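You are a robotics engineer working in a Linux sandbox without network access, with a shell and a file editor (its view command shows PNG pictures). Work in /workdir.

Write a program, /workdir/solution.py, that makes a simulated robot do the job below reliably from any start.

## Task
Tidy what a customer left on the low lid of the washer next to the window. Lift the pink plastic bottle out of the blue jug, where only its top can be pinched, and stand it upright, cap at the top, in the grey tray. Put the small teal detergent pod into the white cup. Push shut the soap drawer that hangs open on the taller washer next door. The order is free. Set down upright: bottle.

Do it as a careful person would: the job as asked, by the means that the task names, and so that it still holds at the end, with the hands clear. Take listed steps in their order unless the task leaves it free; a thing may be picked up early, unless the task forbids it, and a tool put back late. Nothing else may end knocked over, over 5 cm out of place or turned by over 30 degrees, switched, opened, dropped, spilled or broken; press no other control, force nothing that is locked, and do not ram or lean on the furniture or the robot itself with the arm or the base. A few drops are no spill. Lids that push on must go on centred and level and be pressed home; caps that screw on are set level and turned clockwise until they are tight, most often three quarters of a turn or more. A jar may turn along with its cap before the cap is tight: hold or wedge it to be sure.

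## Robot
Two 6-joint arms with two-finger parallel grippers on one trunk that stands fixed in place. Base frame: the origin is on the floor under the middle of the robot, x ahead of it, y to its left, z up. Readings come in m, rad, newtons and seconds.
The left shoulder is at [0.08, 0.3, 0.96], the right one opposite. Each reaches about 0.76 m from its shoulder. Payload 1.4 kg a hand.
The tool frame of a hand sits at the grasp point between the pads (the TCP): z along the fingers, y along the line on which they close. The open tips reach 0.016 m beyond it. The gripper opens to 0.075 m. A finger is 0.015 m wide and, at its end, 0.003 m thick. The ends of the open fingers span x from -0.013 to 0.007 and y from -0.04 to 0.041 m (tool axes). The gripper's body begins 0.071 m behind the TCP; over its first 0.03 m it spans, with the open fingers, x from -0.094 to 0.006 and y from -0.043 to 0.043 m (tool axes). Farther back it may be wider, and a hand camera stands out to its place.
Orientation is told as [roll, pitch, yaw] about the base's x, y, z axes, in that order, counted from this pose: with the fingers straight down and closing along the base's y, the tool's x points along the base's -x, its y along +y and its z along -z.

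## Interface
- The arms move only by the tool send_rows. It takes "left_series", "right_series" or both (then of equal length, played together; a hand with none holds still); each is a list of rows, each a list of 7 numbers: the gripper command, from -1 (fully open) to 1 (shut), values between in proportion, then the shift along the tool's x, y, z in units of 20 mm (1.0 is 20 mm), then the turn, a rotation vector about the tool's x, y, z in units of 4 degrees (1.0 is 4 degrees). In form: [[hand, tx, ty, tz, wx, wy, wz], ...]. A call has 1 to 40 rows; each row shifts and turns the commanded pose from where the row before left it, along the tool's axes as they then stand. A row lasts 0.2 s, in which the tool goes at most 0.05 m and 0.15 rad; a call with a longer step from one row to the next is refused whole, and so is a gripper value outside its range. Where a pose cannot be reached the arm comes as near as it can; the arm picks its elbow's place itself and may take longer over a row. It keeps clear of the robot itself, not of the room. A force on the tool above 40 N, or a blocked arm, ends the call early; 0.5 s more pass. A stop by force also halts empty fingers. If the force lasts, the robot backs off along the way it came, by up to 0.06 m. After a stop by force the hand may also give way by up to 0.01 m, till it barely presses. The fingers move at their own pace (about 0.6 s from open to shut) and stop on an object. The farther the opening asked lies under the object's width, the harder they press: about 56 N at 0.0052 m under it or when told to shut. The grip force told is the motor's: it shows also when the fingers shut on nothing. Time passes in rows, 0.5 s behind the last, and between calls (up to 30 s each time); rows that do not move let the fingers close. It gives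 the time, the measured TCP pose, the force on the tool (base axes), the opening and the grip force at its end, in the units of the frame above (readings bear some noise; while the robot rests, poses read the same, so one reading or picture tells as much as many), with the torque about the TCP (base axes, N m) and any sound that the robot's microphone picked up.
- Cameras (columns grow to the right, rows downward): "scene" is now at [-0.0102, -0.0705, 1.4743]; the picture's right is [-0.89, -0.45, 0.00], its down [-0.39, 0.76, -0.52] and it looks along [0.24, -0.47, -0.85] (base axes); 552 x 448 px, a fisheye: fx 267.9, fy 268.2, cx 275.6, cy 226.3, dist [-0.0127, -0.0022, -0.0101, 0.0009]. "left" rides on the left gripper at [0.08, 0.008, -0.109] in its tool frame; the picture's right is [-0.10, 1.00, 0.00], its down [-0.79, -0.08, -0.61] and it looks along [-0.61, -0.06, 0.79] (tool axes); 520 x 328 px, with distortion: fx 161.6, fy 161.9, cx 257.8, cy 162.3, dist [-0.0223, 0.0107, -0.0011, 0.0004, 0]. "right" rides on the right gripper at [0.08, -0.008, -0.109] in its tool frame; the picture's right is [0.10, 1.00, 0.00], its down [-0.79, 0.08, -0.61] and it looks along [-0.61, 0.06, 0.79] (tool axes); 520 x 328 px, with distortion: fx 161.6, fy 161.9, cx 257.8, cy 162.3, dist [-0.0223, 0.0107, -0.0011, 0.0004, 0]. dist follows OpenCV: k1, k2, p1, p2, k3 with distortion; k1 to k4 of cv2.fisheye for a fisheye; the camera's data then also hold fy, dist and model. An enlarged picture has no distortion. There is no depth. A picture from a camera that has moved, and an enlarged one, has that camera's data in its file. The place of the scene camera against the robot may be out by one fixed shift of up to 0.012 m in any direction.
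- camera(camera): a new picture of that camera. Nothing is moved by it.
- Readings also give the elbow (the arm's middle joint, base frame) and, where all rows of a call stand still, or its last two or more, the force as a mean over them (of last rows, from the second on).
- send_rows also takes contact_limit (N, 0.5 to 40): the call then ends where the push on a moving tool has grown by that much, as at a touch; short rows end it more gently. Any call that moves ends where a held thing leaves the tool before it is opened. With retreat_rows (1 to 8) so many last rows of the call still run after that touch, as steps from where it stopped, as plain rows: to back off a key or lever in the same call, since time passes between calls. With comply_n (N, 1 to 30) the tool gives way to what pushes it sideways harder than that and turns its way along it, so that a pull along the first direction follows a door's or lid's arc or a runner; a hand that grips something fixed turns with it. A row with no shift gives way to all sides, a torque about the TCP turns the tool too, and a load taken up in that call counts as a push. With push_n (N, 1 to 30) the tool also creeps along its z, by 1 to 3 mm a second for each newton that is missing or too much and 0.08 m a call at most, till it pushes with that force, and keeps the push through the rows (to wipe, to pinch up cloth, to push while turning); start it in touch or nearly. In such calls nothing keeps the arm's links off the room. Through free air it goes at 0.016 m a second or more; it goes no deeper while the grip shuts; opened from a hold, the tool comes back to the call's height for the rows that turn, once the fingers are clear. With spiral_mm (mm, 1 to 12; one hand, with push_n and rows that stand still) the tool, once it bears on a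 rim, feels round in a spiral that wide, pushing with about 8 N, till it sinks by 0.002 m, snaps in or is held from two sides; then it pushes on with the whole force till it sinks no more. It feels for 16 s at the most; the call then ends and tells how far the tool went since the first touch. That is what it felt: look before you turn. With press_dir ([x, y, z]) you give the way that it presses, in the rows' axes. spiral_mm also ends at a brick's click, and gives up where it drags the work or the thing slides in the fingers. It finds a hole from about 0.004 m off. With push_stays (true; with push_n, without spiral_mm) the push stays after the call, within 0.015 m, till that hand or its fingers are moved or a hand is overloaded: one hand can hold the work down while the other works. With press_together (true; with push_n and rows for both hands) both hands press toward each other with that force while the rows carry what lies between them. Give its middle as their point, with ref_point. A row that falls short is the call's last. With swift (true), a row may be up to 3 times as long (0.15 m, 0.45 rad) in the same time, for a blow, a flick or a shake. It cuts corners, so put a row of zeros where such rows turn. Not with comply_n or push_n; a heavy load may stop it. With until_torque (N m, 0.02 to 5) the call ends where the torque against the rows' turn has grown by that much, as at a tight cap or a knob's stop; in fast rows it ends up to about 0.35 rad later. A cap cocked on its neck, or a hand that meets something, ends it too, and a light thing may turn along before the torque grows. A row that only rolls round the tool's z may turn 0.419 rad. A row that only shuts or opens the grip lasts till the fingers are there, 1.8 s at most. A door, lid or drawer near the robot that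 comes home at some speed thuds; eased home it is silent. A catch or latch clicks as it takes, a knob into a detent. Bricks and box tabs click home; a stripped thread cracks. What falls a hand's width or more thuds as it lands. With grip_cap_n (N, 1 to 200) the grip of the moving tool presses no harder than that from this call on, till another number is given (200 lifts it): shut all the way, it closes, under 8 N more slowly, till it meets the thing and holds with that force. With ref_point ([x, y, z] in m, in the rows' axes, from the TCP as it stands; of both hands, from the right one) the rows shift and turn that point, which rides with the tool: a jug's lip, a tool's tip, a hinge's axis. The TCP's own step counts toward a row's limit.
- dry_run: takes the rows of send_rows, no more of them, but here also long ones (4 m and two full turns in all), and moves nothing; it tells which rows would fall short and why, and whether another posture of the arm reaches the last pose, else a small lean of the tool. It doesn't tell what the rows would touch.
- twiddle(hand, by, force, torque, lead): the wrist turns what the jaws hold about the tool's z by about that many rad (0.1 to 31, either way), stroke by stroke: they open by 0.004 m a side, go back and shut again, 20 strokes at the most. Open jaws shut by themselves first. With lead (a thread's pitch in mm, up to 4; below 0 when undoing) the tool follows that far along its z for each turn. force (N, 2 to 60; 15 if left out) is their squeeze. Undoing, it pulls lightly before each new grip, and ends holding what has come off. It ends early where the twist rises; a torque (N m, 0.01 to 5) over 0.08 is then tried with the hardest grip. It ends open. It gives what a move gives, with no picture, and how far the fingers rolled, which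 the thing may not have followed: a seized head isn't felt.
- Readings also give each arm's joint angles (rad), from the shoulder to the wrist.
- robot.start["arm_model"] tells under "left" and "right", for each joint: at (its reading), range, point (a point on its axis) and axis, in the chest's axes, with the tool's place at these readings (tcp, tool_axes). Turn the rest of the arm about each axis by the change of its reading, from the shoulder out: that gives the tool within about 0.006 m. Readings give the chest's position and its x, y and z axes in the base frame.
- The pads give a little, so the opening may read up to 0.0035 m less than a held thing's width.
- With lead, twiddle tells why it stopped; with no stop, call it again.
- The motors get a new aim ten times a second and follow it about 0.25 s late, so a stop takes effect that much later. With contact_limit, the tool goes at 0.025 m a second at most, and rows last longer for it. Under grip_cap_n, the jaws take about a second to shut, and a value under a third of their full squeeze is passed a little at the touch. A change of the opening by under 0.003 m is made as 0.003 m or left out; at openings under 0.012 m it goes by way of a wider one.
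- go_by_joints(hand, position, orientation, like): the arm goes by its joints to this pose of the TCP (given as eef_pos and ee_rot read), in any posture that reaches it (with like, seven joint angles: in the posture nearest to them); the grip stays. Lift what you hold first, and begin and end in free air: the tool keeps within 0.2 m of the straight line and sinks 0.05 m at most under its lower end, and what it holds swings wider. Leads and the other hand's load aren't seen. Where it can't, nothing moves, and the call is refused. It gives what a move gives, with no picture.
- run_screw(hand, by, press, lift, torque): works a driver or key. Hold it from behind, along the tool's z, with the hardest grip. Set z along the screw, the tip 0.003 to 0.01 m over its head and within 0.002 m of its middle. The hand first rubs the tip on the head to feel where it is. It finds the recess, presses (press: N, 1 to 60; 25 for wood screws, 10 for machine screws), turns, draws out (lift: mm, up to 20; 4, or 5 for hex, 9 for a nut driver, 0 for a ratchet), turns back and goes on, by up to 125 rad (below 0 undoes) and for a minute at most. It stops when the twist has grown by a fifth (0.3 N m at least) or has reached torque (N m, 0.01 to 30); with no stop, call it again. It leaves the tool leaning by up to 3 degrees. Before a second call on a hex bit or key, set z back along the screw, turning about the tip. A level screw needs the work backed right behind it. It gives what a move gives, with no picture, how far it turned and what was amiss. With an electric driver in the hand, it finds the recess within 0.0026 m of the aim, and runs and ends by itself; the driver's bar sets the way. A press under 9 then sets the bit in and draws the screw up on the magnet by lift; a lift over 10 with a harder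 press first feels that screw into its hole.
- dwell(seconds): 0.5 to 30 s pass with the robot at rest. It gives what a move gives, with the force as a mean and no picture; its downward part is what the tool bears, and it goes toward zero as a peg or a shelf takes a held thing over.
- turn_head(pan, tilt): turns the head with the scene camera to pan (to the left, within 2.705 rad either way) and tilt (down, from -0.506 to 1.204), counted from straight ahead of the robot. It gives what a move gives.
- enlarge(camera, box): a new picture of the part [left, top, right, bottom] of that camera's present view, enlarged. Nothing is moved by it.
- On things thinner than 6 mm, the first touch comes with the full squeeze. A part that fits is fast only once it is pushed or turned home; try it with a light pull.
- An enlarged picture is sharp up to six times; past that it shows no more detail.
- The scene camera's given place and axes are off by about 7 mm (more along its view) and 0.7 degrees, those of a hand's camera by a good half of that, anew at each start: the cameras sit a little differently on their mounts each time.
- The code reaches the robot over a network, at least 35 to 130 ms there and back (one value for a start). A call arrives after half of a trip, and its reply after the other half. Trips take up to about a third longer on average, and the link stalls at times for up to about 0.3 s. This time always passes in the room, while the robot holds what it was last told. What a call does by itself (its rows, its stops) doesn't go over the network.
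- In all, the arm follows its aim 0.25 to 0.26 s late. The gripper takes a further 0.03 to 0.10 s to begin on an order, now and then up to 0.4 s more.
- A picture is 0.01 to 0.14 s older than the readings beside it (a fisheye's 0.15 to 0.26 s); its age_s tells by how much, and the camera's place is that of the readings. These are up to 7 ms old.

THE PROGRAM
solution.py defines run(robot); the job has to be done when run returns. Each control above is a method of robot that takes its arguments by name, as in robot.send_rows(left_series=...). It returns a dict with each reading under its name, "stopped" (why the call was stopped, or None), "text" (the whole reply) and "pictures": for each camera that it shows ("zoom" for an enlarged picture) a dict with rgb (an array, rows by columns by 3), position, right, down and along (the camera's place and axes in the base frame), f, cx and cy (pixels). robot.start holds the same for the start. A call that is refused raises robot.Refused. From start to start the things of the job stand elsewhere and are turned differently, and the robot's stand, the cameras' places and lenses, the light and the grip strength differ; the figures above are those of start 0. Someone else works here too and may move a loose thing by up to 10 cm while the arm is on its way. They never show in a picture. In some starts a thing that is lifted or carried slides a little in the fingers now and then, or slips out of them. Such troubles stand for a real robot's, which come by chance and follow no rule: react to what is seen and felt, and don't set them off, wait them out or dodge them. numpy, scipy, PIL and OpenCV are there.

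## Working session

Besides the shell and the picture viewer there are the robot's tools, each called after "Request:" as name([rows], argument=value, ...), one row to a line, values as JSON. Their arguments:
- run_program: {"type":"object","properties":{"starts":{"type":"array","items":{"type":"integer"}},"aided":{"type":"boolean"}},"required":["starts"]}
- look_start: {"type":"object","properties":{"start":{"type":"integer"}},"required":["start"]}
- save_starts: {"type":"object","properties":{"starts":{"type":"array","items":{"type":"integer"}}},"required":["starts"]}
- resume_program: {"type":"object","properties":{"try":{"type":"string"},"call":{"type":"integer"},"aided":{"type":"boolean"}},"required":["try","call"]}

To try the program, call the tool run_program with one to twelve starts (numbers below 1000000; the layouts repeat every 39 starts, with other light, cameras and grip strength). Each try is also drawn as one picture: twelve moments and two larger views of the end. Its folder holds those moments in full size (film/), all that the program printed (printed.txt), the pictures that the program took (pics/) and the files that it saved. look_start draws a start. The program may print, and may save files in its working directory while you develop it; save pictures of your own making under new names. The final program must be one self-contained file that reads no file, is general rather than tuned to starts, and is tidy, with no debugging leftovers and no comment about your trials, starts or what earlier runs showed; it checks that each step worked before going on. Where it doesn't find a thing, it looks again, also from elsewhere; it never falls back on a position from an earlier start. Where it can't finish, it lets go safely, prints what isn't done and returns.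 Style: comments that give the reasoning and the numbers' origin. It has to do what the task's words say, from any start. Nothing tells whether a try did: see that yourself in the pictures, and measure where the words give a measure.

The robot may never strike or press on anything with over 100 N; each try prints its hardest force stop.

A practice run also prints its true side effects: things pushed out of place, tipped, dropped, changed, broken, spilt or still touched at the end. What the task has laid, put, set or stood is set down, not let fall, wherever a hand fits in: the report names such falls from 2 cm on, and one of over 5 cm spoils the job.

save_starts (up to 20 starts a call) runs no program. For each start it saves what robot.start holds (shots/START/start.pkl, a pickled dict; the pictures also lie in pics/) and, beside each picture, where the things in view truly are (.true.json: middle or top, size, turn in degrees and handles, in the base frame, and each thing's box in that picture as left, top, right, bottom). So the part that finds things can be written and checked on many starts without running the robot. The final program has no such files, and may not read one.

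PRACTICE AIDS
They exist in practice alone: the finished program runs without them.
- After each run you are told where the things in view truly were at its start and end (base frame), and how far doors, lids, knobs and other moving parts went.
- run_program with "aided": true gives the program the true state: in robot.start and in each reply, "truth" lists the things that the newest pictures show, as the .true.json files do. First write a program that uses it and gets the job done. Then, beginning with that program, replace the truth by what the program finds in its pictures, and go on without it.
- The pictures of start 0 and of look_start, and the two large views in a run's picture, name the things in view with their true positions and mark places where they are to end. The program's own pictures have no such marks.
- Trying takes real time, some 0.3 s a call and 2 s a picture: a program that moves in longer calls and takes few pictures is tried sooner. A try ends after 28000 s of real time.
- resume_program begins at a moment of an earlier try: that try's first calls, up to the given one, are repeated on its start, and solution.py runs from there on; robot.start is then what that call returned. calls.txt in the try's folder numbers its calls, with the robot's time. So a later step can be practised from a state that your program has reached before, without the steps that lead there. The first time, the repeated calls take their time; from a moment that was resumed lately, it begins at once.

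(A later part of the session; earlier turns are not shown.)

```bash
cd /workdir/dev; cat src/c_vision.py
```

```text
# ---------------------------------------------------------------------------------------------
# Pictures, and fitting edges to them

GONE = 0.3  # chance edges match up to this share of an outline where nothing stands
# The likeness that a thing must have to count as found: over that of anything else on the lid.
FOUND = {"jug": 0.58, "tray": 0.62, "bottle": 0.4, "cup": 0.42, "pod": 0.3}


def sharp_edges(image):
    """Eight maps from 0 to 1, of the sharp edges that face in each of eight directions."""
    logs = np.log(image + 25)  # in logarithms the light's strength drops out
    logs = 2 * logs - logs.mean(-1, keepdims=True)  # hue counts double: shading has none
    down, right = np.gradient(cv2.GaussianBlur(logs, None, 0.9), axis=(0, 1))
    across = np.dstack([norm(x * right + y * down)
                        for x, y, _ in heading(np.arange(8) * np.pi / 8).tolist()])
    # Grain slopes along the edge as much as across it, and a shadow's slope is a broad one.
    sharp = across - 1.5 * np.roll(across, 4, -1) - 0.7 * cv2.GaussianBlur(across, None, 3)
    return np.tanh(np.maximum(sharp, 0) / 0.015)


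def edge_lookup(maps, pixels, normal):
    """What the maps of sharp_edges hold at these pixels, for edges that face this way."""
    inside = np.clip(np.round(pixels), 0, np.array(maps.shape[1::-1]) - 1).astype(int)
    facing = np.round(bearing(normal) * 8 / np.pi).astype(int) % 8
    return maps[inside[..., 1], inside[..., 0], facing]


class View(Body):
    """A picture from a camera that rides on a body: the head, or a hand's tool frame."""

    def __init__(self, picture, place, axes):
        """The carrier's place and axes are given in the frame of the picture's own data."""
        super().__init__("view", place, axes)
        camera = np.column_stack([picture[key] for key in ("right", "down", "along")])
        self.mount_place = (np.array(picture["position"]) - self.place) @ self.axes
        self.mount_axes = self.axes.T @ Rotation.from_matrix(camera).as_matrix()
        self.focal = np.array([picture["f"], picture.get("fy", picture["f"])])
        self.centre = np.array([picture["cx"], picture["cy"]])
        self.fisheye = picture.get("model") == "fisheye"
        self.distortion = picture.get("dist")
        self.image = picture["rgb"].astype(np.float32)
        self.robot_depth = np.full(self.image.shape[:2], 9, np.float32)  # 9 m: nothing in the way
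        self.edge_maps = sharp_edges(self.image)

    @property
    def eye(self):
        return self.point(self.mount_place)

    def local(self, points):
        return (points - self.eye) @ (self.axes @ self.mount_axes)

    def project(self, points):
        """Pixels of points, by OpenCV's lens models."""
        local, d = self.local(points), self.distortion
        flat, depth = local[..., :2], local[..., 2:]
        if self.fisheye:
            radius = norm(flat)[..., None] + 1e-9
            angle = np.arctan2(radius, depth)
            a2 = np.minimum(angle, 1.3) ** 2  # the polynomials only hold inside the picture
            radial = 1 + a2 * (d[0] + a2 * (d[1] + a2 * (d[2] + a2 * d[3])))
            flat = flat / radius * angle * radial
        else:
            flat = flat / np.maximum(depth, 1e-3)
            if d is not None:
                r2, skew = np.minimum(dot(flat, flat), 5)[..., None], np.array([d[3], d[2]])
                radial = 1 + r2 * (d[0] + r2 * (d[1] + r2 * d[4]))
                flat = flat * (radial + 2 * (flat @ skew)[..., None]) + r2 * skew
        return self.centre + self.focal * flat

    def normals(self, edges):
        """The edge points' pixels, and the picture's direction outward across each edge."""
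        place = edges[..., :3]
        pixels = self.project(place)
        normal = unit(self.project(place + 1e-4 * edges[..., 3:6]) - pixels)[..., ::-1] * [1, -1]
        outward = self.project(place + 1e-4 * edges[..., 6:9]) - pixels
        return pixels, normal * np.sign(dot(normal, outward))[..., None]

    def depth_map(self, clouds):
        """How far the robot or these convex clouds are at each pixel, with 2 pixels to spare."""
        depth = self.robot_depth.copy()
        for cloud in clouds:
            ahead = cloud[unit(self.local(cloud))[:, 2] > 0.15]
            if len(ahead) > 2:
                hull = cv2.convexHull(np.round(self.project(ahead)).astype(np.int32))
                layer = np.zeros(depth.shape, np.uint8)
                cv2.fillConvexPoly(layer, hull, 1)
                cv2.polylines(layer, [hull], True, 1, 4)
                distance = norm(cloud - self.eye).min()
                depth[(layer > 0) & (depth > distance)] = distance
        return depth

    def depth_before(self, body, bodies):
        return self.depth_map([cloud for other in bodies if other.name != body.name
                               for cloud in other.screens(self.eye)])

    def sees(self, points, depth):
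        pixels = self.project(points)
        inside = np.all((pixels > 3) & (pixels < np.array(depth.shape[::-1]) - 4), -1)
        return inside & (sample(depth, pixels)[..., 0] > norm(points - self.eye))


def sample(image, pixels):
    """The image's values between its pixels; in rows of 1000, as OpenCV limits a map's size."""
    flat = np.clip(pixels, -1e4, 1e4).reshape(-1, 2).astype(np.float32)
    padded = np.pad(flat, ((0, 1000 - len(flat) % 1000), (0, 0))).reshape(-1, 1000, 2)
    values = cv2.remap(image, padded, None, cv2.INTER_LINEAR, borderMode=cv2.BORDER_REPLICATE)
    channels = values.size // (len(padded) * 1000)
    return values.reshape(-1, channels)[:len(flat)].reshape(pixels.shape[:-1] + (channels,))


def edge_strength(inner, outer, contrast):
    """The colour step as far as it goes the expected way, relative to the brightness."""
    step = (outer - inner) / ((outer + inner).mean(-1, keepdims=True) / 2 + 25)
    step = 2 * step - step.mean(-1, keepdims=True)  # hue counts double: shading has none
    size = norm(step)
    along = dot(step, unit(contrast))
    return np.where(contrast.any(-1), along * np.abs(along) / (size + 1e-6), size)


def edge_score(view, edges, gap, image):
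    """From 0 to 1 for each edge point: is there such an edge within gap pixels of it?"""
    pixels, normal = view.normals(edges)
    inner, outer = sample(image, pixels - gap * normal), sample(image, pixels + gap * normal)
    return np.tanh(np.maximum(edge_strength(inner, outer, edges[..., 9:]), 0) / 0.25)


def match(view, edges, reach):
    """Seeks each edge along its normal. Gives the pixels to it, its weight, and pixels per m."""
    pixels, normal = view.normals(edges)
    offsets = steps(reach + 1.5, 0.5)
    line = pixels[:, None] + offsets[:, None] * normal[:, None]
    along = normal[:, None, ::-1] * [1, -1]
    colours = sum(sample(view.image, line + k * along) for k in (-1, 0, 1)) / 3
    strength = edge_strength(colours[:, :-4], colours[:, 4:], edges[:, None, 9:])
    # The strongest peak wins, near ones with some favour; a parabola gives its exact place.
    before, here, after = strength[:, :-2], strength[:, 1:-1], strength[:, 2:]
    offsets = offsets[3:-3]
    peak = (here >= before) & (here >= after)
    merit = np.where(peak, np.tanh(here / 0.4), -1) * (1 - 0.4 * (offsets / reach) ** 2)
    best = np.arange(len(edges)), merit.argmax(1)
    curve = np.minimum(before[best] - 2 * here[best] + after[best], -1e-6)
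    found = offsets[best[1]] + np.clip(0.25 * (before[best] - after[best]) / curve, -0.5, 0.5)
    slope = np.stack([dot(view.project(edges[:, :3] + 1e-5 * axis) - pixels, normal) / 1e-5
                      for axis in np.eye(3)], 1)
    return found, ramp(here[best], 0.02, 0.12) * peak[best], slope


def blur_of(slope):
    """How far a true edge may lie from the model's: 0.7 pixels of noise and 0.7 mm of shape."""
    return 0.7 * np.hypot(1, 0.001 * norm(slope))


def visible_edges(view, body, bodies):
    edges = body.edges(view.eye)
    seen = view.sees(edges[:, :3], view.depth_before(body, bodies))
    if body.name in ("washers", "drawer"):  # these face the front, and don't show edge-on
        seen &= unit(edges[:, :3] - view.eye)[:, 0] > 0.25
    sights = np.linspace(view.eye, edges[:, :3], 10, endpoint=False)
    for name in ("lid", "tall washer"):  # their boxes are 15 mm too large
        seen &= box_distance(sights, *FURNITURE[name]).min(0) > -0.02
    return edges[seen], len(edges)


def agreement(view, body, bodies):
    """The share of a body's edges that is in view, and the share of those that is found."""
    edges, total = visible_edges(view, body, bodies)
    if not len(edges):
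        return 0.0, 0.0
    pixels, normal = view.normals(edges)
    slack = np.hypot(1, 0.001 * view.focal[0] / norm(edges[:, :3] - view.eye))
    near = pixels + steps(1, 0.5)[:, None, None] * slack[:, None] * normal
    return len(edges) / total, edge_lookup(view.edge_maps, near, normal).max(0).mean()


def fit(views, bodies, spreads, reaches, hiding=None, moved=0):
    """Shifts and turns views and bodies till the bodies' edges lie on those in the pictures.

    spreads tells for each one that may move how far off it may be, in 3 shifts and 3 turns;
    moved is how much of that a first guess has used up. Each of reaches makes one round, in which
    the edges are sought so many pixels to each side.
    """
    slots = {key: slice(6 * i, 6 * i + 6) for i, key in enumerate(spreads)}
    stiffness = np.maximum(np.concatenate(list(spreads.values())), 1e-6) ** -2
    moved = moved + np.zeros(len(stiffness))
    for reach in reaches:
        rows = []
        for view, body in itertools.product(views, bodies):
            edges, _ = visible_edges(view, body, bodies if hiding is None else hiding)
            found, weight, slope = match(view, edges, reach)
            jacobian = np.zeros((len(edges), len(moved)))
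            for key, sign in ((body, 1), (view, -1)):
                if key in slots:
                    lever = np.cross(edges[:, :3] - key.hinge, slope)
                    jacobian[:, slots[key]] = sign * np.hstack([slope, lever])
            rows.append((jacobian, found, weight, blur_of(slope)))
        jacobian, found, weight, blur = (np.concatenate(column) for column in zip(*rows))
        step = np.zeros(len(moved))
        for width in np.geomspace(reach, reach / 4, 6):
            # Stray edges are weighted down. Neighbours err alike, so four count as one.
            miss = (jacobian @ step - found) / np.maximum(width, 1.5 * blur)
            weighted = jacobian.T * weight / (1 + miss ** 2) ** 2 / (4 * blur ** 2)
            step = np.linalg.solve(weighted @ jacobian + np.diag(stiffness),
                                   weighted @ found - stiffness * moved)
        moved += step
        for key, slot in slots.items():
            key.nudge(step[slot])


def best_few(scores, places, apart, count):
    """Indices of the best scores whose places lie apart from each other."""
    scores, chosen = scores.copy(), []
    while len(chosen) < count and np.isfinite(scores.max()):
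        chosen.append(scores.argmax())
        scores[norm(places - places[chosen[-1]]) < apart] = -np.inf
    return chosen


def align(view, bodies, shift, swing):
    """Corrects a view that may be off by about shift (m) and swing (rad); tells if that worked.

    The washers come first among the bodies. To the camera any such error looks much like a turn,
    so turns are tried on a grid first. With things close by that may not do, and then it is tried
    from places round about as well. A true match finds at least twice the edges that chance does.
    """
    edges = np.vstack([visible_edges(view, body, bodies)[0] for body in bodies])[::2]
    if len(edges) < 15:
        return False
    span = 2.5 * np.hypot(swing, shift / np.median(norm(edges[:, :3] - view.eye)))
    step = max(2.5 / view.focal[0], span / 12)
    turns = grid(steps(span, step), steps(span, step), steps(2 * swing, 0.04))
    turns = turns @ (view.axes @ view.mount_axes).T
    gap = step * view.focal[0]
    blurred = cv2.GaussianBlur(view.image, None, gap / 2)
    turned = np.repeat(edges[None], len(turns), 0)
    best_share, best = 0, view
    for offset in 2 * shift * np.vstack([np.zeros(3), np.eye(3), -np.eye(3)]):
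        turned[..., :3] = view.eye + (edges[:, :3] - view.eye - offset) @ turn(turns)
        for index in best_few(edge_score(view, turned, gap, blurred).mean(1), turns, 2.5 * step, 2):
            trial = copy.copy(view)
            guess = np.r_[offset + np.cross(turns[index], view.place - view.eye), turns[index]]
            trial.nudge(guess)
            fit([trial], bodies, {trial: np.repeat([shift, swing], 3)}, (8, 6, 4, 3), moved=guess)
            shown, found = np.array([agreement(trial, body, bodies) for body in bodies]).T
            counts = shown * [len(body.edges(view.eye)) for body in bodies]
            # A loose thing that doesn't show at all may have been moved, so it counts for less.
            counts[1:] *= np.where(found[1:] < GONE, 0.25, 1)
            share = counts @ found / max(counts.sum(), 30)
            if share > best_share:
                best_share, best = share, trial
        if best_share > 0.8:
            break
    if best_share > 2 * GONE:
        view.place, view.axes = best.place, best.axes
    return best_share > 2 * GONE


def colour_cues(image, grey):
    """For each thing a map from 0 to 1 of its colour.

    The limits are logarithms of ratios to the washers' grey paint in the same picture, so the
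    light's strength and the camera's colour cast drop out.
    """
    ratio = np.log((cv2.GaussianBlur(image, None, 1) + 8) / (grey + 8)).astype(np.float32)
    red, blue = ratio[..., 0] - ratio[..., 1], ratio[..., 2] - ratio[..., 1]
    light = ratio.mean(-1)
    return {
        "jug": ramp(blue, 0.15, 0.35) * ramp(-red, 0.0, 0.15),
        "pod": ramp(-red, 0.2, 0.5) * ramp(-blue, -0.3, -0.12),
        "cup": 0.2 + 0.8 * ramp(red - blue, 0.02, 0.12) * ramp(light, -0.4, -0.1),  # half clear
        "tray": ramp(-light, 0.1, 0.6) * ramp(-np.hypot(red, blue), -0.4, -0.25),
        "bottle": ramp(red, 0.03, 0.12) * ramp(red + blue, 0.02, 0.1) * ramp(light, -0.6, -0.3),
        "yellow": ramp(-blue, 0.15, 0.4) * ramp(red, -0.1, 0.05),
    }


def head_view(picture, base):
    """The head's picture in the washer's frame; its errors turn it about the lens."""
    view = View(picture, picture["position"], np.eye(3))
    view.place, view.axes = base.point(view.place), base.axes
    return view


def base_under(view, picture):
    """The base frame that goes with a corrected head view: the robot stands level on the floor."""
    axes = turn(bearing(view.axes[:, 0]) * Z)
    return Body("base", (view.place - axes @ picture["position"]) * [1, 1, 0], axes)


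def locate_robot(picture):
    """The base frame as a body in the washer's frame; None if the picture shows no panels."""
    view = head_view(picture, Body("base"))
    cues = colour_cues(view.image, np.median(view.image[view.image.mean(-1) > 60], 0))
    # Each panel is teal inside and not around it, and each label is yellow.
    inside = grid(np.linspace(-0.03, 0.29, 7), [0.955, 1.025])
    around = np.vstack([grid(np.linspace(-0.03, 0.29, 4), [0.92, 1.08]),
                        grid([-0.075, 0.33], [0.96, 0.99, 1.02])])
    inside, around = (np.array([on_panel(y, z) for y, z in spots]) for spots in (inside, around))
    label = grid([-0.008], np.linspace(-0.13, 0.13, 7), [0.84])
    patches = [(np.vstack([inside, inside + TALL_PANEL]), cues["pod"], 1.0),
               (np.vstack([around, around + TALL_PANEL]), cues["pod"], -1.0),
               (np.vstack([label, label + WASHER_PITCH * Y]), cues["yellow"], 0.3)]
    # The first grid of x, y and heading spans the stands from which both the lid and the drawer
    # are in reach; the second is a finer one about its best.
    best = np.array([-0.6, 0.15, 0.0])
    for halves, sizes in (((0.24, 0.4, 1.3), (0.03, 0.03, 0.04)),
                          ((0.04, 0.06, 0.08), (0.008, 0.008, 0.01))):
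        stands = best + grid(*map(steps, halves, sizes))
        places, axes = stands * [1, 1, 0], turn(stands[:, 2:] * Z)
        scores = np.zeros(len(stands))
        for points, cue, weight in patches:
            pixels = view.project((points - places[:, None]) @ axes)
            scores += weight * sample(cue, pixels).mean((1, 2))
        best = stands[scores.argmax()]
    view = head_view(picture, Body("base", best * [1, 1, 0], turn(best[2] * Z)))
    fit([view], [WASHERS], {view: [0.03, 0.03, 0.012, 0.012, 0.012, 0.05]}, (5, 4, 3, 3, 2))
    if scores.max() < 0.35 or agreement(view, WASHERS, [])[1] < 0.3:
        return None
    return base_under(view, picture)


def resting_spread(name, shift):
    """How a thing that stands on the lid, or the drawer on its runners, may be off."""
    if name == "drawer":
        return [shift, 0, 0, 0, 0, 0]
    return [shift, shift, 0, 0, 0, 20 * shift if name in ("pod", "tray") else 0]


def search_drawer(view):
    """The drawer at the opening where its front's outline shows best; None if it isn't seen."""
    drawers = [Body("drawer", DRAWER_SHUT - opening * X) for opening in np.arange(0, 0.18, 0.002)]
    edges = np.array([drawer.edges(view.eye) for drawer in drawers])
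    seen = view.sees(edges[..., :3], view.robot_depth)
    drawer = drawers[(edge_lookup(view.edge_maps, *view.normals(edges)) * seen).mean(1).argmax()]
    fit([view], [drawer], {drawer: resting_spread("drawer", 0.003)}, (3, 3))
    shown, found = agreement(view, drawer, [])
    return drawer if shown > 0.5 and found > 0.4 else None


def lid_cues(view, bodies):
    """The colour cues of a picture, by the lid's paint in it; None if too little lid shows."""
    spots = grid(np.linspace(0.02, 0.25, 8), np.linspace(-0.31, 0.31, 20), [LID])
    paint = spots[view.sees(spots, view.depth_before(WASHERS, bodies))]
    if len(paint) < 10:
        return None
    colours = sample(view.image, view.project(paint))
    unshaded = colours[colours.mean(1) >= np.median(colours.mean(1))]
    return colour_cues(view.image, np.median(unshaded, 0))


def likeness(outline_share, colour_share):
    """The outline counts for more than the colour, which glare can wash out."""
    return outline_share * np.sqrt(colour_share + 0.1)


def colour_within(cue, pixels):
    """The cue on a ring well inside an outline."""
    return sample(cue, 0.6 * pixels + 0.4 * pixels.mean(-2, keepdims=True))[..., 0]


def likeness_of(view, body, bodies):
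    """How well the part of a thing that is in view shows; NaN if the picture can't tell."""
    cues, points = lid_cues(view, bodies), body.edges(view.eye)[:, :3]
    seen = view.sees(points, view.depth_before(body, bodies))
    if cues is None or not seen.any():
        return np.nan
    return likeness(agreement(view, body, bodies)[1],
                    colour_within(cues[body.name], view.project(points))[seen].mean())


def floor_under(place, bodies):
    """The height at which things stand here."""
    inside = any(body.name in ("tray", "jug") and thing_distance(place + 0.01 * Z, body) < 0
                 for body in bodies)
    return LID + FLOOR_THICKNESS * inside


def search(view, name, bodies):
    """Seeks a thing all over the lid, by its colour and its outline; None if it isn't seen."""
    others = [body for body in bodies if body.name != name]
    cues, depth = lid_cues(view, others), view.depth_before(Body(name), others)
    if cues is None:
        return None
    size = 0.005
    shifts = grid(steps(0.04, size), steps(0.04, size), [0])
    yaws = {"tray": np.arange(0, np.pi, 0.08), "pod": np.arange(0, np.pi / 2, 0.4)}.get(name, [0])
    poses, scores, maps = [], [], {}
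    # The outline hardly changes within 4 cm, so one is made for each cell of the lid.
    for x, y, yaw in grid(np.arange(0.035, 0.25, 0.08), np.arange(-0.28, 0.3, 0.08), yaws):
        body = Body(name, [x, y, LID], turn(yaw * Z))
        # It stands clear of the tower and of the tall washer.
        back_left = np.vstack(body.clouds())[:, :2].max(0)
        free = shifts[np.all(back_left + shifts[:, :2] < [0.29, 0.355], 1)]
        # Seen at under 27 degrees it has the panel's clutter behind it, which can pass for it.
        # Such a view is only trusted within 5 cm of where the thing was.
        free = free[np.any([unit(view.eye - body.place - free)[:, 2] > 0.45]
                           + [norm(body.place + free - last.place) < 0.05
                              for last in bodies if last.name == name], 0)]
        if not len(free):
            continue
        slack = min(round(0.7 * size * view.focal[0] / norm(body.place - view.eye)), 5)
        if slack not in maps:
            maps[slack] = cv2.dilate(view.edge_maps, np.ones((2 * slack + 1,) * 2))
        edges = body.edges(view.eye)[::2]
        points = edges[:, :3] + free[:, None]
        pixels, seen = view.project(points), view.sees(points, depth)
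        merits = np.stack([edge_lookup(maps[slack], pixels, view.normals(edges)[1]),
                           colour_within(cues[name], pixels)])
        scores.append((merits * seen).sum(2) / np.maximum(seen.sum(1), 0.6 * len(edges)))
        poses.append(free + [x, y, yaw])
    if not poses:
        return None
    poses, scores = np.vstack(poses), np.hstack(scores)
    trials = []
    for index in best_few(likeness(*scores), poses * [1, 1, 0.1], 0.02, 6):
        x, y, yaw = poses[index]
        body = Body(name, [x, y, floor_under(np.array([x, y, LID]), others)], turn(yaw * Z))
        fit([view], [body], {body: resting_spread(name, 0.005)}, (4, 3, 2), others)
        shown, found = agreement(view, body, others)
        trials.append((likeness(found * min(shown / 0.6, 1), scores[1, index]), body))
    score, body = max(trials, key=lambda trial: trial[0])
    return body if score > FOUND[name] else None


def through_mouth(view, vessel, colour, bodies, nearer=0.0):
    """The share of a vessel's mouth through which a thing's colour shows; NaN if it is hidden.

    A disc of 0.7 of the mouth's radius counts, in its middle or so many radii nearer to the camera.
    """
    heights, radii = PROFILES[vessel.name]
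    disc = round_solid(*grid(0.7 * np.sqrt(np.linspace(0.1, 1, 5)), [0]))
    disc += nearer * heading(bearing(view.eye - vessel.place))
    mouth = vessel.place + radii[-1] * disc + heights[-1] * Z
    cues, seen = lid_cues(view, bodies), view.sees(mouth, view.depth_before(vessel, bodies))
    if cues is None or seen.mean() < 0.5:
        return np.nan
    return sample(cues[colour], view.project(mouth[seen])).mean()


def search_bottle(view, bodies):
    """The bottle in the jug, whose blue inside it then hides, or else on its own."""
    others = [body for body in bodies if body.name != "bottle"]
    for jug in others:
        if jug.name == "jug" and through_mouth(view, jug, "jug", others) < 0.5:
            bottle = Body("bottle", jug.point(FLOOR_THICKNESS * Z))
            fit([view], [bottle], {bottle: resting_spread("bottle", 0.002)}, (4, 3), others)
            if agreement(view, bottle, others)[1] > GONE:
                return bottle
    return search(view, "bottle", others)
```

```bash
cd /workdir/dev; cat src/d_arm.py src/e_plan.py
```

```text
# ---------------------------------------------------------------------------------------------
# The arms. Link lengths and limits are those of robot.start["arm_model"]. A posture is
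# (bearing, lean of the upper arm, bend of the elbow, lean of the wrist, swing, roll), with the
# leans counted outward from straight up.

SHOULDER_OFFSET, UPPER_ARM, FOREARM, WRIST = 0.02, 0.264, 0.2522, 0.074
HAND_LENGTH, HAND_OFFSET, FOREARM_KINK = 0.1663, 0.044, 0.240
LEAST_BEND = 0.2  # with a straighter elbow the arm follows its rows badly; it costs 2.6 mm of reach
FULL_OPEN = 0.075
PLATFORM = ([-0.06, -0.41, 0.8], [0.175, 0.41, 0.9])  # what the arms stand on, in the base frame
ENOUGH_ROOM = 0.025  # some five times what a hand is off after a look

# How far the six joints (rad) and the shoulder (m) may truly lie from what is read: before the
# first look, and anew from one look to the next. The wrist's lean adds up three joints.
LEANS_ADD = np.eye(9) + np.outer(np.eye(9)[3], np.eye(9)[1] + np.eye(9)[2])
FIRST_DOUBT, NEW_DOUBT = (LEANS_ADD @ np.diag(np.square(spread)) @ LEANS_ADD.T for spread in (
    [0.02, 0.02, 0.02, 0.05, 0.03, 0.03, 0.006, 0.006, 0.005],
    [0.003, 0.003, 0.003, 0.006, 0.006, 0.006, 0.002, 0.002, 0.002]))

Path = collections.namedtuple("Path", "worth room places axes")
NO_PATH = Path(-np.inf, -np.inf, None, None)

# The right-hand finger at zero opening, measured in the hand's camera: its inner face's upper
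# edge, and the outer edge of its underside.
FINGER_TOP = np.array([[0.002, 0, 0.0161], [-0.008, 0, 0.0126], [-0.020, 0, -0.0031],
                       [-0.032, 0, -0.0226], [-0.046, 0, -0.0427]])
FINGER_BOTTOM = np.array([[0.007, 0.0015, 0.015], [0.007, 0.0037, 0.004], [0.007, 0.0058, -0.010],
                          [0.007, 0.0117, -0.025], [0.007, 0.0202, -0.045]])
FINGER_BASE = np.array([[0.007, 0.026, -0.055], [0.007, 0.026, -0.068], [-0.04, 0.022, -0.06],
                        [-0.1, 0.01, -0.06], [-0.074, 0.007, -0.045]])
FINGER = np.vstack([FINGER_TOP, FINGER_BOTTOM, FINGER_BASE])
# The rest of the hand as balls (x, y, z, radius) in the tool frame.
RAIL = grid([-0.002, -0.044, -0.086], [-0.038, 0, 0.038], [-0.077], [0.01])
MOTOR = grid([-HAND_OFFSET], [0], [-0.11, -0.14, -0.17], [0.033])
CAMERA = np.array([[0.01, 0, -0.118, 0.01], [0.035, 0, -0.118, 0.01], [0.06, 0, -0.118, 0.01],
                   [0.085, 0, -0.118, 0.018]])
HAND_BALLS = np.vstack([RAIL, MOTOR, CAMERA])
JOINT_RADII = np.array([0.06, 0.06, 0.048, 0.055, 0.05, 0.04])

# Round things as (heights, radii), for keeping clear of them.
PROFILES = {"jug": ([0, JUG_HEIGHT], [0.038, JUG_RADIUS]),
            "cup": ([0, CUP_HEIGHT], [0.025, CUP_RADIUS]),
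            "pod": ([0, POD_HEIGHT], [0.028, 0.028]),
            "bottle": ([0, 0.135, NECK, CAP_TOP], [BOTTLE_RADIUS, BOTTLE_RADIUS, 0.018, 0.018])}
BOXES = {"tray": ([*-TRAY_HALF, 0], [*TRAY_HALF, TRAY_HEIGHT]),
         "drawer": ([-0.019, -0.062, 0], [0.2, 0.062, 0.095])}


def signed_distance(*beyond):
    """From how far a point lies beyond a solid's faces in each direction."""
    outside = np.sqrt(sum(np.maximum(each, 0) ** 2 for each in beyond))
    return outside + np.minimum(np.maximum.reduce(beyond), 0)


def box_distance(points, low, high):
    return signed_distance(*(np.maximum(low[i] - points[..., i], points[..., i] - high[i])
                             for i in range(3)))


def thing_distance(points, body):
    local = (points - body.place) @ body.axes
    if body.name in BOXES:
        return box_distance(local, *BOXES[body.name])
    heights, radii = PROFILES[body.name]
    height = local[..., 2]
    return signed_distance(np.hypot(local[..., 0], local[..., 1]) - np.interp(height, heights, radii),
                           np.maximum(-height, height - heights[-1]))


def hand_axes(way, pitch):
    """Tool axes with a level closing line; the fingers point that way, pitch up from straight down."""
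    way, pitch = np.broadcast_arrays(way, pitch)
    out, sin, cos = heading(way), np.sin(pitch)[..., None], np.cos(pitch)[..., None]
    return np.stack([-cos * out - sin * Z, np.cross(Z, out), sin * out - cos * Z], -1)


def fingers(points, width):
    """Both fingers, from points on one."""
    right = points + width / 2 * Y
    return right, right * [1, -1, 1]


def around_ball(centre, radius):
    directions = grid(*[[-1, 0, 1]] * 3)
    return centre + radius * unit(directions[directions.any(1)])


class Arm:
    """One arm, with what is known of its errors. Poses and postures are true ones, not readings."""

    def __init__(self, robot, side, base, things):
        self.robot, self.side, self.base, self.things = robot, side, base, things
        self.sign = 1 if side == "left" else -1
        self.offsets, self.shift = np.zeros(6), np.zeros(3)  # of the joints and of the shoulder
        self.doubt = FIRST_DOUBT
        self.lens_shift = np.zeros(3)  # of the camera from its nominal place
        self.measured = False  # whether a look has told these yet
        self.width = FULL_OPEN  # the opening asked for
        self.load = None  # the held thing, in the tool frame
        self.way_out = None  # the pose to go back to, while the hand is in among the things
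        self.read(robot.start)
        self.aim = self.posture  # what the motors were last told

    # Kinematics

    @property
    def pivot(self):
        return self.base.point([0.06, 0.3 * self.sign, 0.96]) + self.shift

    @property
    def least_bend(self):
        return LEAST_BEND + max(self.offsets[2], -0.1)

    def way_to(self, place):
        return bearing(place - self.pivot)

    def drawn_in(self, way):
        """The pose in which the arm, turned that way, lies folded low."""
        return self.pivot + 0.28 * heading(way) + 0.05 * Z, hand_axes(way, 1.1)

    def chain(self, posture):
        """The tool's place and axes; and shoulder, elbow, kink, two wrist joints and swing motor."""
        way, upper, bend, wrist, swing, roll = np.moveaxis(posture[..., None], -2, 0)
        out = heading(way[..., 0]) @ self.base.axes.T

        def leaning(angle):
            return np.sin(angle) * out + np.cos(angle) * Z

        joints = np.cumsum([self.pivot + SHOULDER_OFFSET * out, UPPER_ARM * leaning(upper),
                            FOREARM * leaning(upper + bend), WRIST * leaning(wrist)], 0)
        z = np.cos(swing) * leaning(wrist) + np.sin(swing) * np.cross(Z, out)
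        unrolled = leaning(wrist + np.pi / 2)
        x = np.cos(roll) * unrolled + np.sin(roll) * np.cross(z, unrolled)
        place = joints[3] + HAND_LENGTH * z + HAND_OFFSET * x
        kink = joints[2] - 0.2 * leaning(upper + bend + FOREARM_KINK)
        return (place, np.stack([x, np.cross(z, x), z], -1),
                np.stack([*joints[:2], kink, *joints[2:], joints[3] - 0.045 * unrolled], -2))

    def pose(self, posture=None):
        return self.chain(self.posture if posture is None else posture)[:2]

    def solve(self, place, axes, least_bend=None):
        """The posture for a pose, and whether the arm can take it."""
        axes = self.base.axes.T @ axes
        x, z = axes[..., 0], axes[..., 2]
        straightest = np.cos(self.least_bend if least_bend is None else least_bend)
        joint = (place - self.pivot) @ self.base.axes - HAND_OFFSET * x - HAND_LENGTH * z
        way = bearing(joint)
        out = heading(way)
        swing = np.arcsin(np.clip(dot(z, np.cross(Z, out)), -1, 1))
        wrist = np.arctan2(dot(z, out), z[..., 2]) % (2 * np.pi)
        far = dot(joint, out) - SHOULDER_OFFSET - WRIST * np.sin(wrist)
        high = joint[..., 2] - WRIST * np.cos(wrist)
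        cosine = (far ** 2 + high ** 2 - UPPER_ARM ** 2 - FOREARM ** 2) / (2 * UPPER_ARM * FOREARM)
        bend = np.arccos(np.clip(cosine, -1, straightest))
        upper = np.arctan2(far, high) - np.arctan2(FOREARM * np.sin(bend),
                                                   UPPER_ARM + FOREARM * np.cos(bend))
        unrolled = np.cos(wrist)[..., None] * out - np.sin(wrist)[..., None] * Z
        roll = np.arctan2(dot(x, np.cross(z, unrolled)), dot(x, unrolled))
        posture = np.stack(np.broadcast_arrays(way, upper, bend, wrist, swing, roll), -1)
        # Each motor stays some 0.1 rad short of its end.
        way, upper, bend, wrist, swing, roll = np.moveaxis(posture - self.offsets, -1, 0)
        return posture, ((cosine <= straightest) & (bend < 2.72) & (np.abs(upper - 0.26) < 1.7)
                         & (np.abs(wrist - upper - bend - FOREARM_KINK) < 1.45) & (np.abs(way) < 2.45)
                         & (np.abs(swing) < 1.4) & (np.abs(roll) < 1.95))

    def read(self, reply):
        angles = Rotation.from_euler("xyz", reply[self.side + "_ee_rot"]).as_matrix()
        self.read_pose = np.array(reply[self.side + "_eef_pos"]), angles @ np.diag([-1, 1, -1])
        motors = self.solve(self.base.point(self.read_pose[0]) + self.shift,
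                            self.base.axes @ self.read_pose[1], 0)[0]
        self.posture = motors + self.offsets
        self.gap = reply[self.side + "_grip_width"]
        self.squeeze = reply[self.side + "_finger_force"]
        self.heard = reply.get("heard", "")

    def correct(self, place, axes):
        """Lays the error that a look has found to the joints and the shoulder (a Kalman filter)."""
        def miss(step):
            here, here_axes = self.pose(self.posture + step[:6])
            return np.r_[place - here - step[6:], turn_vector(axes @ here_axes.T)]

        slope = np.column_stack([miss(-1e-5 * each) - miss(1e-5 * each) for each in np.eye(9)]) / 2e-5
        doubt = self.doubt + NEW_DOUBT
        noise = np.diag(np.repeat([0.0005, 0.002], 3) ** 2)
        gain = doubt @ slope.T @ np.linalg.inv(slope @ doubt @ slope.T + noise)
        step = gain @ miss(np.zeros(9))
        self.doubt = doubt - gain @ slope @ doubt
        self.shift = self.shift + step[6:]
        self.offsets, self.posture, self.aim = (
            each + step[:6] for each in (self.offsets, self.posture, self.aim))

    def held(self):
        place, axes = self.pose()
        return Body(self.load.name, place + axes @ self.load.place, axes @ self.load.axes)

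    def holds(self):
        """Empty fingers press with 0.2 N at most, unless they have shut on each other."""
        return self.gap > 0.012 and self.squeeze > 0.8

    def carries(self, name):
        return self.load is not None and self.load.name == name

    def note_held(self, body):
        place, axes = self.pose()
        self.load = Body(body.name, (body.place - place) @ axes, axes.T @ body.axes)

    def supposing(self, **changes):
        """The arm as it would be if these things stood elsewhere, or (None) were gone."""
        arm = copy.copy(self)
        arm.things = {name: body for name, body in {**self.things, **changes}.items() if body}
        return arm

    # Shape

    def hand_clouds(self):
        """The hand's convex parts in the tool frame."""
        parts = [np.vstack([around_ball(ball[:3], ball[3]) for ball in balls])
                 for balls in (RAIL, MOTOR)]
        return [*fingers(FINGER, self.gap), *parts]

    def clouds(self, posture=None):
        """What the arm hides from the head, with 12 mm to spare for what isn't known of its pose."""
        place, axes, joints = self.chain(self.posture if posture is None else posture)
        stalk = np.vstack([around_ball(ball[:3], ball[3]) for ball in CAMERA])
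        hand = [place + around_ball(part[:, None], 0.012).reshape(-1, 3) @ axes.T
                for part in self.hand_clouds() + [stalk]]
        balls = list(map(around_ball, joints, JOINT_RADII + 0.012))
        return hand + list(map(np.vstack, zip(balls, balls[1:])))

    def clearance(self, posture, touching=(), width=None, empty=False):
        """How far the arm and its load stay from everything.

        What is named as touching may be met by the fingers and the load, not by the rest.
        """
        place, axes, joints = self.chain(posture)
        ends = list(fingers(FINGER, width or max(self.width, self.gap)))
        if self.load and not empty:
            ends.append(np.vstack(self.load.clouds())[::6])
        ends = np.vstack(ends)
        tool = np.vstack([ends, HAND_BALLS[:, :3]]) @ np.swapaxes(axes, -1, -2)
        points = np.concatenate([place[..., None, :] + tool, joints[..., 1:, :]], -2)
        radii = np.r_[np.zeros(len(ends)), HAND_BALLS[:, 3], JOINT_RADII[1:]]
        gaps = {name: box_distance(points, *box) for name, box in FURNITURE.items()}
        for name, body in {"drawer": OPEN_DRAWER, **self.things}.items():
            gaps[name] = thing_distance(points, body)
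        gaps["platform"] = box_distance((points - self.shift - self.base.place) @ self.base.axes,
                                        *PLATFORM)
        return np.min([(gap - radii)[..., len(ends) * (name in touching):].min(-1)
                       for name, gap in gaps.items()], 0)

    def is_near(self, place, axes):
        """Whether the hand is within 4 cm and 0.25 rad of a pose."""
        here, here_axes = self.pose()
        return ((norm(place - here) < 0.04)
                & ((axes * here_axes).sum((-1, -2)) > 1 + 2 * np.cos(0.25)))

    def best_path(self, places, axes, penalty, margin=ENOUGH_ROOM, **contact):
        """Of many paths (option, pose along it), the one with most room, less its penalty.

        Room is the least of the clearance, a margin given, and what reach is left to spare.
        """
        places, axes = np.broadcast_arrays(places[..., None], axes)
        places = places[..., 0]
        # A path that begins where the hand is gets 5 mm of favour, or it would waver between two.
        penalty = penalty - 0.005 * self.is_near(places[:, 0], axes[:, 0])
        postures, possible = self.solve(places, axes)
        bend = postures[..., 2].min(-1)
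        spare = (UPPER_ARM + FOREARM) * (np.cos(self.least_bend / 2) - np.cos(bend / 2))
        limit = np.minimum(np.minimum(margin, ENOUGH_ROOM), 0.003 + 2.5 * spare)
        hope = np.where(possible.all(-1), limit - penalty, -np.inf)
        best = NO_PATH
        # Clearance takes long to work out, so the most hopeful options come first.
        for batch in np.array_split(np.argsort(-hope), len(hope) // 60 + 1):
            if hope[batch[0]] <= best.worth:
                break
            room = self.clearance(postures[batch], **contact).min(-1)
            worth = np.where(room > 0.003, np.minimum(hope[batch], room - penalty[batch]), -np.inf)
            if worth.max() > best.worth:
                k = worth.argmax()
                best = Path(worth[k], room[k], places[batch[k]], axes[batch[k]])
        return best

    # Motion

    def send(self, rows, **options):
        for first in range(0, len(rows), 40):
            reply = self.robot.send_rows(**{self.side + "_series": rows[first:first + 40]}, **options)
            self.read(reply)
            if reply["stopped"]:
                self.aim = self.posture  # a stop drops the command where the arm has got to
< truncated lines 292-378 >
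...adcast_arrays(starts, ends)
        room = self.clearance(np.linspace(starts, ends, 14, axis=-2))
        length = norm((ends - starts) * [0.6, 0.3, 0.2, 0.5, 0.3, 0.2])
        return length * (1 + 30 * (ramp(-room, -0.04, 0.04) ** 2).mean(-1) * 4), room.min(-1)

    def travel(self, place, axes, speed=0.15):
        """Goes to a pose around whatever is in the way."""
        goal = self.reach(place, axes)
        first, last = self.detours(self.posture), self.detours(goal)
        parts = [self.leg_costs(self.posture, first[:, None]), self.leg_costs(first[:, None], last),
                 self.leg_costs(last, goal)]
        # No route may come nearer to anything than 8 mm, or than its two ends have to.
        least = min(0.008, self.clearance(np.array([self.posture, goal])).min() - 0.002)
        cost = sum(np.where(room < least, np.inf, cost) for cost, room in parts)
        if not np.isfinite(cost.min()):
            raise Trouble(f"the {self.side} arm has no free way")
        i, j = np.unravel_index(cost.argmin(), cost.shape)
        legs = np.array([first[i], last[j], goal])[[i > 0, True, j > 0]]
        self.follow(self.leading(legs) if self.load else legs, speed)
        self.settle(goal, 0.004)

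    def grip(self, width, force=200):
        self.width = width
        self.send([self.row()], grip_cap_n=force)

    def tighten(self, force):
        """Follows a thing that yields, in steps of 4 mm: the gripper leaves out smaller ones."""
        for _ in range(2):
            if self.squeeze < force and self.width > 0.018:
                self.width -= 0.004
                self.send([self.row()])

    def keep_hold(self):
        if self.load:
            self.tighten(1.0)
            if not self.holds():
                name, self.load = self.load.name, None
                raise Trouble(f"the {name} slipped out of the fingers")


# ---------------------------------------------------------------------------------------------
# Plans. Each lays out many paths for the hand, from a standoff in to the pose that does the work
# and on from there, and takes the best. Penalties are in m of room that awkwardness is worth.

# The fingers come in with up to 1 cm to spare on each side, shut to a width or a force (N), and
# then stand no wider than the thing. The soft pod, squashed to 28 mm, presses back with 3 N, ten
# times its weight; the thin cup takes little more. The full bottle hangs by friction on its cap.
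Pinch = collections.namedtuple("Pinch", "opening shut force widest")
PINCHES = {"pod": Pinch(0.064, 0.028, 8, POD_WIDTH), "cup": Pinch(FULL_OPEN, 0.05, 5, 0.065),
           "bottle": Pinch(0.06, 0, 45, 0.04)}
# What is carried upright: the height of the pinch, and how far it goes straight up and down.
Carry = collections.namedtuple("Carry", "height lift lowering")
CARRIES = {"cup": Carry(CUP_HEIGHT - 0.018, 0.03, 0.03),
           "bottle": Carry(CAP_MIDDLE, JUG_HEIGHT + 0.02, TRAY_HEIGHT + 0.025)}
POD_PAD = np.array([0.001, 0, 0.009])  # the fingertips' middle, about 8 mm over their lowest point
FINGERTIP = (FINGER_TOP[0] + FINGER_BOTTOM[0]) * [0.5, 0, 0.5]
PUSH_HEIGHT = 0.077  # on the drawer's front: between its handle and its upper edge
OVERSHOOT = 0.02  # at the arm's 2 N/mm and more, that is good for a catch of 25 N
SHARES = np.array([1, 0.65, 0.35, 0.1, 0])[:, None]  # of the way back from the goal to the standoff
GOAL = len(SHARES) - 1


def approach(arm, place, axes, back, rise, tilt):
    """Paths to these poses from back along the fingers and from above.

    Higher up the hand is tilted as if it swung about the shoulder, so it needs no more reach.
    """
    back, rise, tilt = (np.reshape(each, (-1, 1, 1)) * SHARES for each in (back, rise, tilt))
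    left = np.cross(Z, heading(arm.way_to(place)))[:, None]
    return place[:, None] - back * axes[:, None, :, 2] + rise * Z, turn(-tilt * left) @ axes[:, None]


def there_and_back(path):
    if path.places is None:
        return path
    return path._replace(places=np.vstack([path.places, path.places[-2::-1]]),
                         axes=np.vstack([path.axes, path.axes[-2::-1]]))


def plan_vantage(arm, view, cloud):
    """The pose from which the hand's camera best looks down on points; its view is in the tool frame.

    A rolled hand holds the camera out to the side, which gets it 15 cm farther than beneath the hand.
    """
    spot = np.r_[cloud.mean(0)[:2], LID]
    way = arm.way_to(spot) - bearing(arm.base.axes[:, 0])
    postures = grid(way + steps(0.3, 0.1), np.arange(-0.4, 1.1, 0.2), np.arange(0.4, 2.1, 0.27),
                    np.arange(1.9, 2.9, 0.15), [0], steps(1.8, 0.6))
    places, axes = arm.pose(postures)

    def hidden(points):
        return 1 - view.sees((points - places[:, None]) @ axes, view.robot_depth).mean(1)

    sight = places + axes @ view.mount_place - spot
    penalty = (0.05 * np.maximum(np.arccos(unit(sight)[:, 2]), 0.3) + 0.003 * np.abs(postures[:, 5])
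               + 0.5 * (sight[:, 2] - 0.28) ** 2 + 0.1 * hidden(cloud) + 0.01 * hidden(LANDMARKS[::20, :3]))
    return arm.best_path(places[:, None], axes[:, None], penalty)


def plan_push(arm):
    """The path of shut fingers from 5 cm before the drawer, to touching it, to where it is shut."""
    way, pitch = grid(steps(0.6, 0.1), np.radians(np.arange(40, 86, 5))).T
    front = arm.things.get("drawer", OPEN_DRAWER).point(PUSH_HEIGHT * Z)
    stroke = DRAWER_SHUT[0] - front[0]
    tips = front + np.vstack([-0.05 * SHARES, stroke / 2, stroke]) * X
    # Near the shoulder the hand has to slant; at the end it must be flat enough to clear the washer.
    flattening = np.maximum(1.25 - pitch, 0)[:, None] * [0, 0, 0, 0, 0, 0.5, 1]
    axes = hand_axes(way[:, None], pitch[:, None] + flattening)
    swing = way - arm.way_to(front)
    # The soft arm only presses the catch home if it can be aimed well beyond it.
    presses = arm.solve(tips[-1] + OVERSHOOT * X - axes[:, -1] @ FINGER_TOP[0], axes[:, -1])[1]
    # The drawer gives way to the hand, so for the clearance it lies deep in the washer.
    return arm.supposing(drawer=Body("drawer", DRAWER_SHUT + 0.1 * X)).best_path(
        tips - axes @ FINGER_TOP[0], axes,
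        0.02 * (way ** 2 + swing ** 2) + 0.01 * (pitch - 1.2) ** 2 + 0.02 * ~presses,
        touching=["tall washer"], width=0.001)


def plan_pod_grasp(arm, pod):
    """The path to a pinch of the pod's sides; for want of reach, up to 1 cm short of their middle."""
    swing, pitch, upright, short = grid(steps(1.2, 0.07), np.radians(np.arange(9, 55, 3)), [0, 0.5, 1],
                                        [0, 0.005, 0.01]).T
    way = arm.way_to(pod.place) + swing
    axes = hand_axes(way, pitch)
    place = pod.place + (POD_HEIGHT / 2 + 0.001) * Z - short[:, None] * heading(way) - axes @ POD_PAD
    rise = 0.07 * upright
    # The fingers turn the pod square to them as they shut, but the less they have to the better.
    askew = (way - bearing(pod.axes[:, 0]) + np.pi / 4) % (np.pi / 2) - np.pi / 4
    return there_and_back(arm.best_path(
        *approach(arm, place, axes, 0.09 * (1 - upright), rise, 1.4 * rise),
        0.03 * askew ** 2 + 0.003 * swing ** 2 + 0.01 * (pitch - 0.4) ** 2 + 100 * short ** 2,
        touching=["pod", "lid"], width=PINCHES["pod"].opening))


def plan_pod_drag(arm, end):
    """The path of shut fingertips that press the pod half flat and draw it along the lid.

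    They may do that at any roll and 1 cm off its middle, so they get where a pinch doesn't.
    """
    start = arm.things["pod"].place
    swing, pitch, roll, aside = grid(steps(0.7, 0.1), np.radians(np.arange(14, 60, 4)), steps(1.8, 0.2),
                                     steps(0.01, 0.01)).T
    axes = hand_axes(arm.way_to(start) + swing, pitch) @ turn(roll[:, None] * Z)
    place = (start + POD_HEIGHT / 2 * Z + aside[:, None] * heading(arm.way_to(start) + np.pi / 2)
             - axes @ FINGERTIP)
    way_in = approach(arm, place, axes, 0.02, 0.06, 0.08)
    places, tilted = approach(arm, place + end - start, axes, 0.02, 0.06, 0.08)
    along = place[:, None] + np.linspace(0, end - start, 5)[1:-1]
    return arm.best_path(np.hstack([way_in[0], along, places[:, ::-2]]),
                         np.hstack([way_in[1], tilted[:, [GOAL] * 3], tilted[:, ::-2]]),
                         0.003 * swing ** 2 + 0.01 * pitch ** 2 + 0.001 * roll ** 2 + 30 * aside ** 2,
                         touching=["pod", "lid"], width=0.001)


def cup_poses(arm):
    """The middle of the cup's mouth, and hand poses for it as (pitch, way, axes, penalty)."""
    mouth = arm.things["cup"].point(CUP_HEIGHT * Z)
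    swing, pitch = grid(steps(0.9, 0.1), np.radians(np.arange(15, 86, 2.5))).T
    way = arm.way_to(mouth) + swing
    return mouth, pitch, way, hand_axes(way, pitch), 0.003 * swing ** 2


def plan_pod_release(arm):
    """The path that dips the pod into the cup's mouth. The opening fingers don't fit in.

    Across its corners the pod is as wide as the mouth, and lying level it can hang there. So it is
    tilted, by 50 degrees if that can be done, with its lower edge well inside: 14 mm off the middle.
    """
    mouth, pitch, way, axes, penalty = cup_poses(arm)
    pod = arm.load or Body("pod", POD_PAD, hand_axes(0.0, 0.6).T)
    tilt = pitch - np.arccos(-pod.axes[2, 2])
    aside = np.where(tilt < 0, -1, 1) * np.maximum(POD_WIDTH / 2 * np.cos(tilt) - 0.014, 0)
    place = mouth + aside[:, None] * heading(way) - axes @ (pod.point(POD_HEIGHT / 2 * Z) * [1, 0, 1])
    place[:, 2] = mouth[2] + 0.005 - (axes @ FINGER_BOTTOM[0])[:, 2]
    return there_and_back(arm.best_path(
        *approach(arm, place, axes, 0.02, 0.03, 0), penalty + 0.015 * np.abs(np.abs(tilt) - 0.87),
        touching=["cup"], width=PINCHES["pod"].opening))


def plan_pod_press(arm):
    """The path of shut fingers straight down into the cup, as deep as they stay off its rim."""
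    mouth, pitch, _, axes, penalty = cup_poses(arm)
    depth = np.minimum((CUP_RADIUS - 0.008) / np.tan(pitch), 0.02)
    place = mouth - depth[:, None] * Z - axes @ (FINGER_BOTTOM[0] * [1, 0, 1])
    return there_and_back(arm.best_path(*approach(arm, place, axes, 0, 0.06, 0.08), penalty - depth + 0.02,
                                        touching=["cup"], width=0.001))


def upright_hold(name, pitch, depth):
    """A thing in the tool frame, with its axis this far along the fingers from the TCP."""
    axes = hand_axes(0.0, pitch).T
    # The middle of the finger's face, which narrows toward its tip.
    pad = np.array([np.interp(depth, [-0.004, 0.009], [-0.005, 0]), 0, depth])
    return Body(name, pad - CARRIES[name].height * axes[:, 2], axes)


def upright_pose(hold, foot, way):
    """The hand's pose that stands the held thing on this foot, with the fingers pointing that way."""
    up = hold.axes[:, 2]
    ahead = unit(np.cross(Y, up))
    axes = turn(np.asarray(way)[..., None] * Z) @ np.array([ahead, np.cross(up, ahead), up])
    return foot - axes @ hold.place, axes


def plan_upright(arm, hold, feet, margins, rise):
    """Where, of these feet with their margins, and how the hand best lifts or lowers a thing.

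    The path has the empty hand's way in, and then the foot's way straight up. The top may tilt
    toward the robot meanwhile; 0.25 rad leave the bottle free in the jug's wider mouth.
    """
    # Always taken straight from the shoulder, the cup comes back turned as it was.
    swings = [0] if hold.name == "cup" else steps(0.45, 0.15)
    index, swing, tilt = grid(np.arange(len(feet)), swings, np.arange(0, 0.26, 0.05)).T
    foot, margin = feet[index.astype(int)], margins[index.astype(int)]
    place, axes = upright_pose(hold, foot, arm.way_to(foot) + swing)
    way_in = approach(arm, place, axes, 0.09, 0, 0)
    raised, tilted = approach(arm, foot, axes, 0, rise, tilt)
    way_up = (raised - tilted @ hold.place)[:, -2::-1], tilted[:, -2::-1]
    penalty = 0.01 * swing ** 2 + 0.01 * tilt + 0.05 * np.maximum(0.04 - margin, 0)
    return arm.best_path(*(np.concatenate(pair, 1) for pair in zip(way_in, way_up)), penalty, margin,
                         touching=[hold.name, "lid"], width=PINCHES[hold.name].opening, empty=True)


def plan_lowering(arm, feet, margins):
    path = plan_upright(arm, arm.load, feet, margins, CARRIES[arm.load.name].lowering)
    return path if path.places is None else path._replace(places=path.places[::-1], axes=path.axes[::-1])


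def tray_spots(things):
    """Places for the bottle's foot in the tray, and the room from there to its walls."""
    local = grid(steps(0.028, 0.007), steps(0.048, 0.008), [FLOOR_THICKNESS])
    margins = (TRAY_HALF - 0.002 - BOTTLE_RADIUS - np.abs(local[:, :2])).min(1)
    return things["tray"].point(local), margins


def free_spots(things, taker, near=None):
    """Free places on the lid, and how much room and reach they leave to the arm that goes on."""
    feet = grid(np.arange(0.04, 0.2, 0.015), steps(0.285, 0.015), [LID])
    margins = 0.76 - norm((feet - taker.pivot)[:, :2])
    if near is not None:
        feet = near + grid(steps(0.015, 0.005), steps(0.015, 0.005), [0])
        margins = ENOUGH_ROOM - 0.6 * norm(feet - near)
    for body in things.values():
        margins = np.minimum(margins, thing_distance(feet + 0.02 * Z, body) - BOTTLE_RADIUS)
    return feet[margins > 0.005], margins[margins > 0.005]


def other_places(arm, thing):
    """A thing at a dozen free places, near ones first; the pod only where it can be slid to."""
    others = arm.supposing(**{thing.name: None}).things
    feet, margins = free_spots(others, arm)
    merits = np.minimum(margins, 0.05) - 0.2 * norm(feet - thing.place)
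    if thing.name == "pod":
        lines = np.linspace(thing.place, feet, 20) + POD_HEIGHT / 2 * Z
        gaps = np.min([thing_distance(lines, body) for body in others.values()], 0)
        merits[gaps.min(0) < np.minimum(gaps[0] - 0.002, 0.035)] = -np.inf
    return [Body(thing.name, feet[index]) for index in best_few(merits, feet, 0.04, 12)]


def plan_lift(arm, name, feet, margins):
    """The path to the pinch that serves best both for the lift and for one of these places."""
    foot, carry, best = arm.things[name].place, CARRIES[name], NO_PATH
    # Deep in the fingers a thing is held best; their very tips reach 12 mm farther.
    pitch, depth = grid(np.radians(np.arange(54, 115, 4)), [-0.004, 0.002, 0.008]).T
    penalty = 0.004 * (pitch - 1.2) ** 2 + 70 * (depth + 0.004) ** 2
    for index in np.argsort(penalty):
        hold = upright_hold(name, pitch[index], depth[index])
        if len(feet) and ENOUGH_ROOM - penalty[index] > best.worth:
            path = plan_upright(arm, hold, foot[None], np.ones(1), carry.lift)
            if path.worth - penalty[index] > best.worth:
                worth = min(path.worth, plan_upright(arm, hold, feet, margins, carry.lowering).worth)
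                best = max(best, path._replace(worth=worth - penalty[index]), key=lambda p: p.worth)
    return best
```

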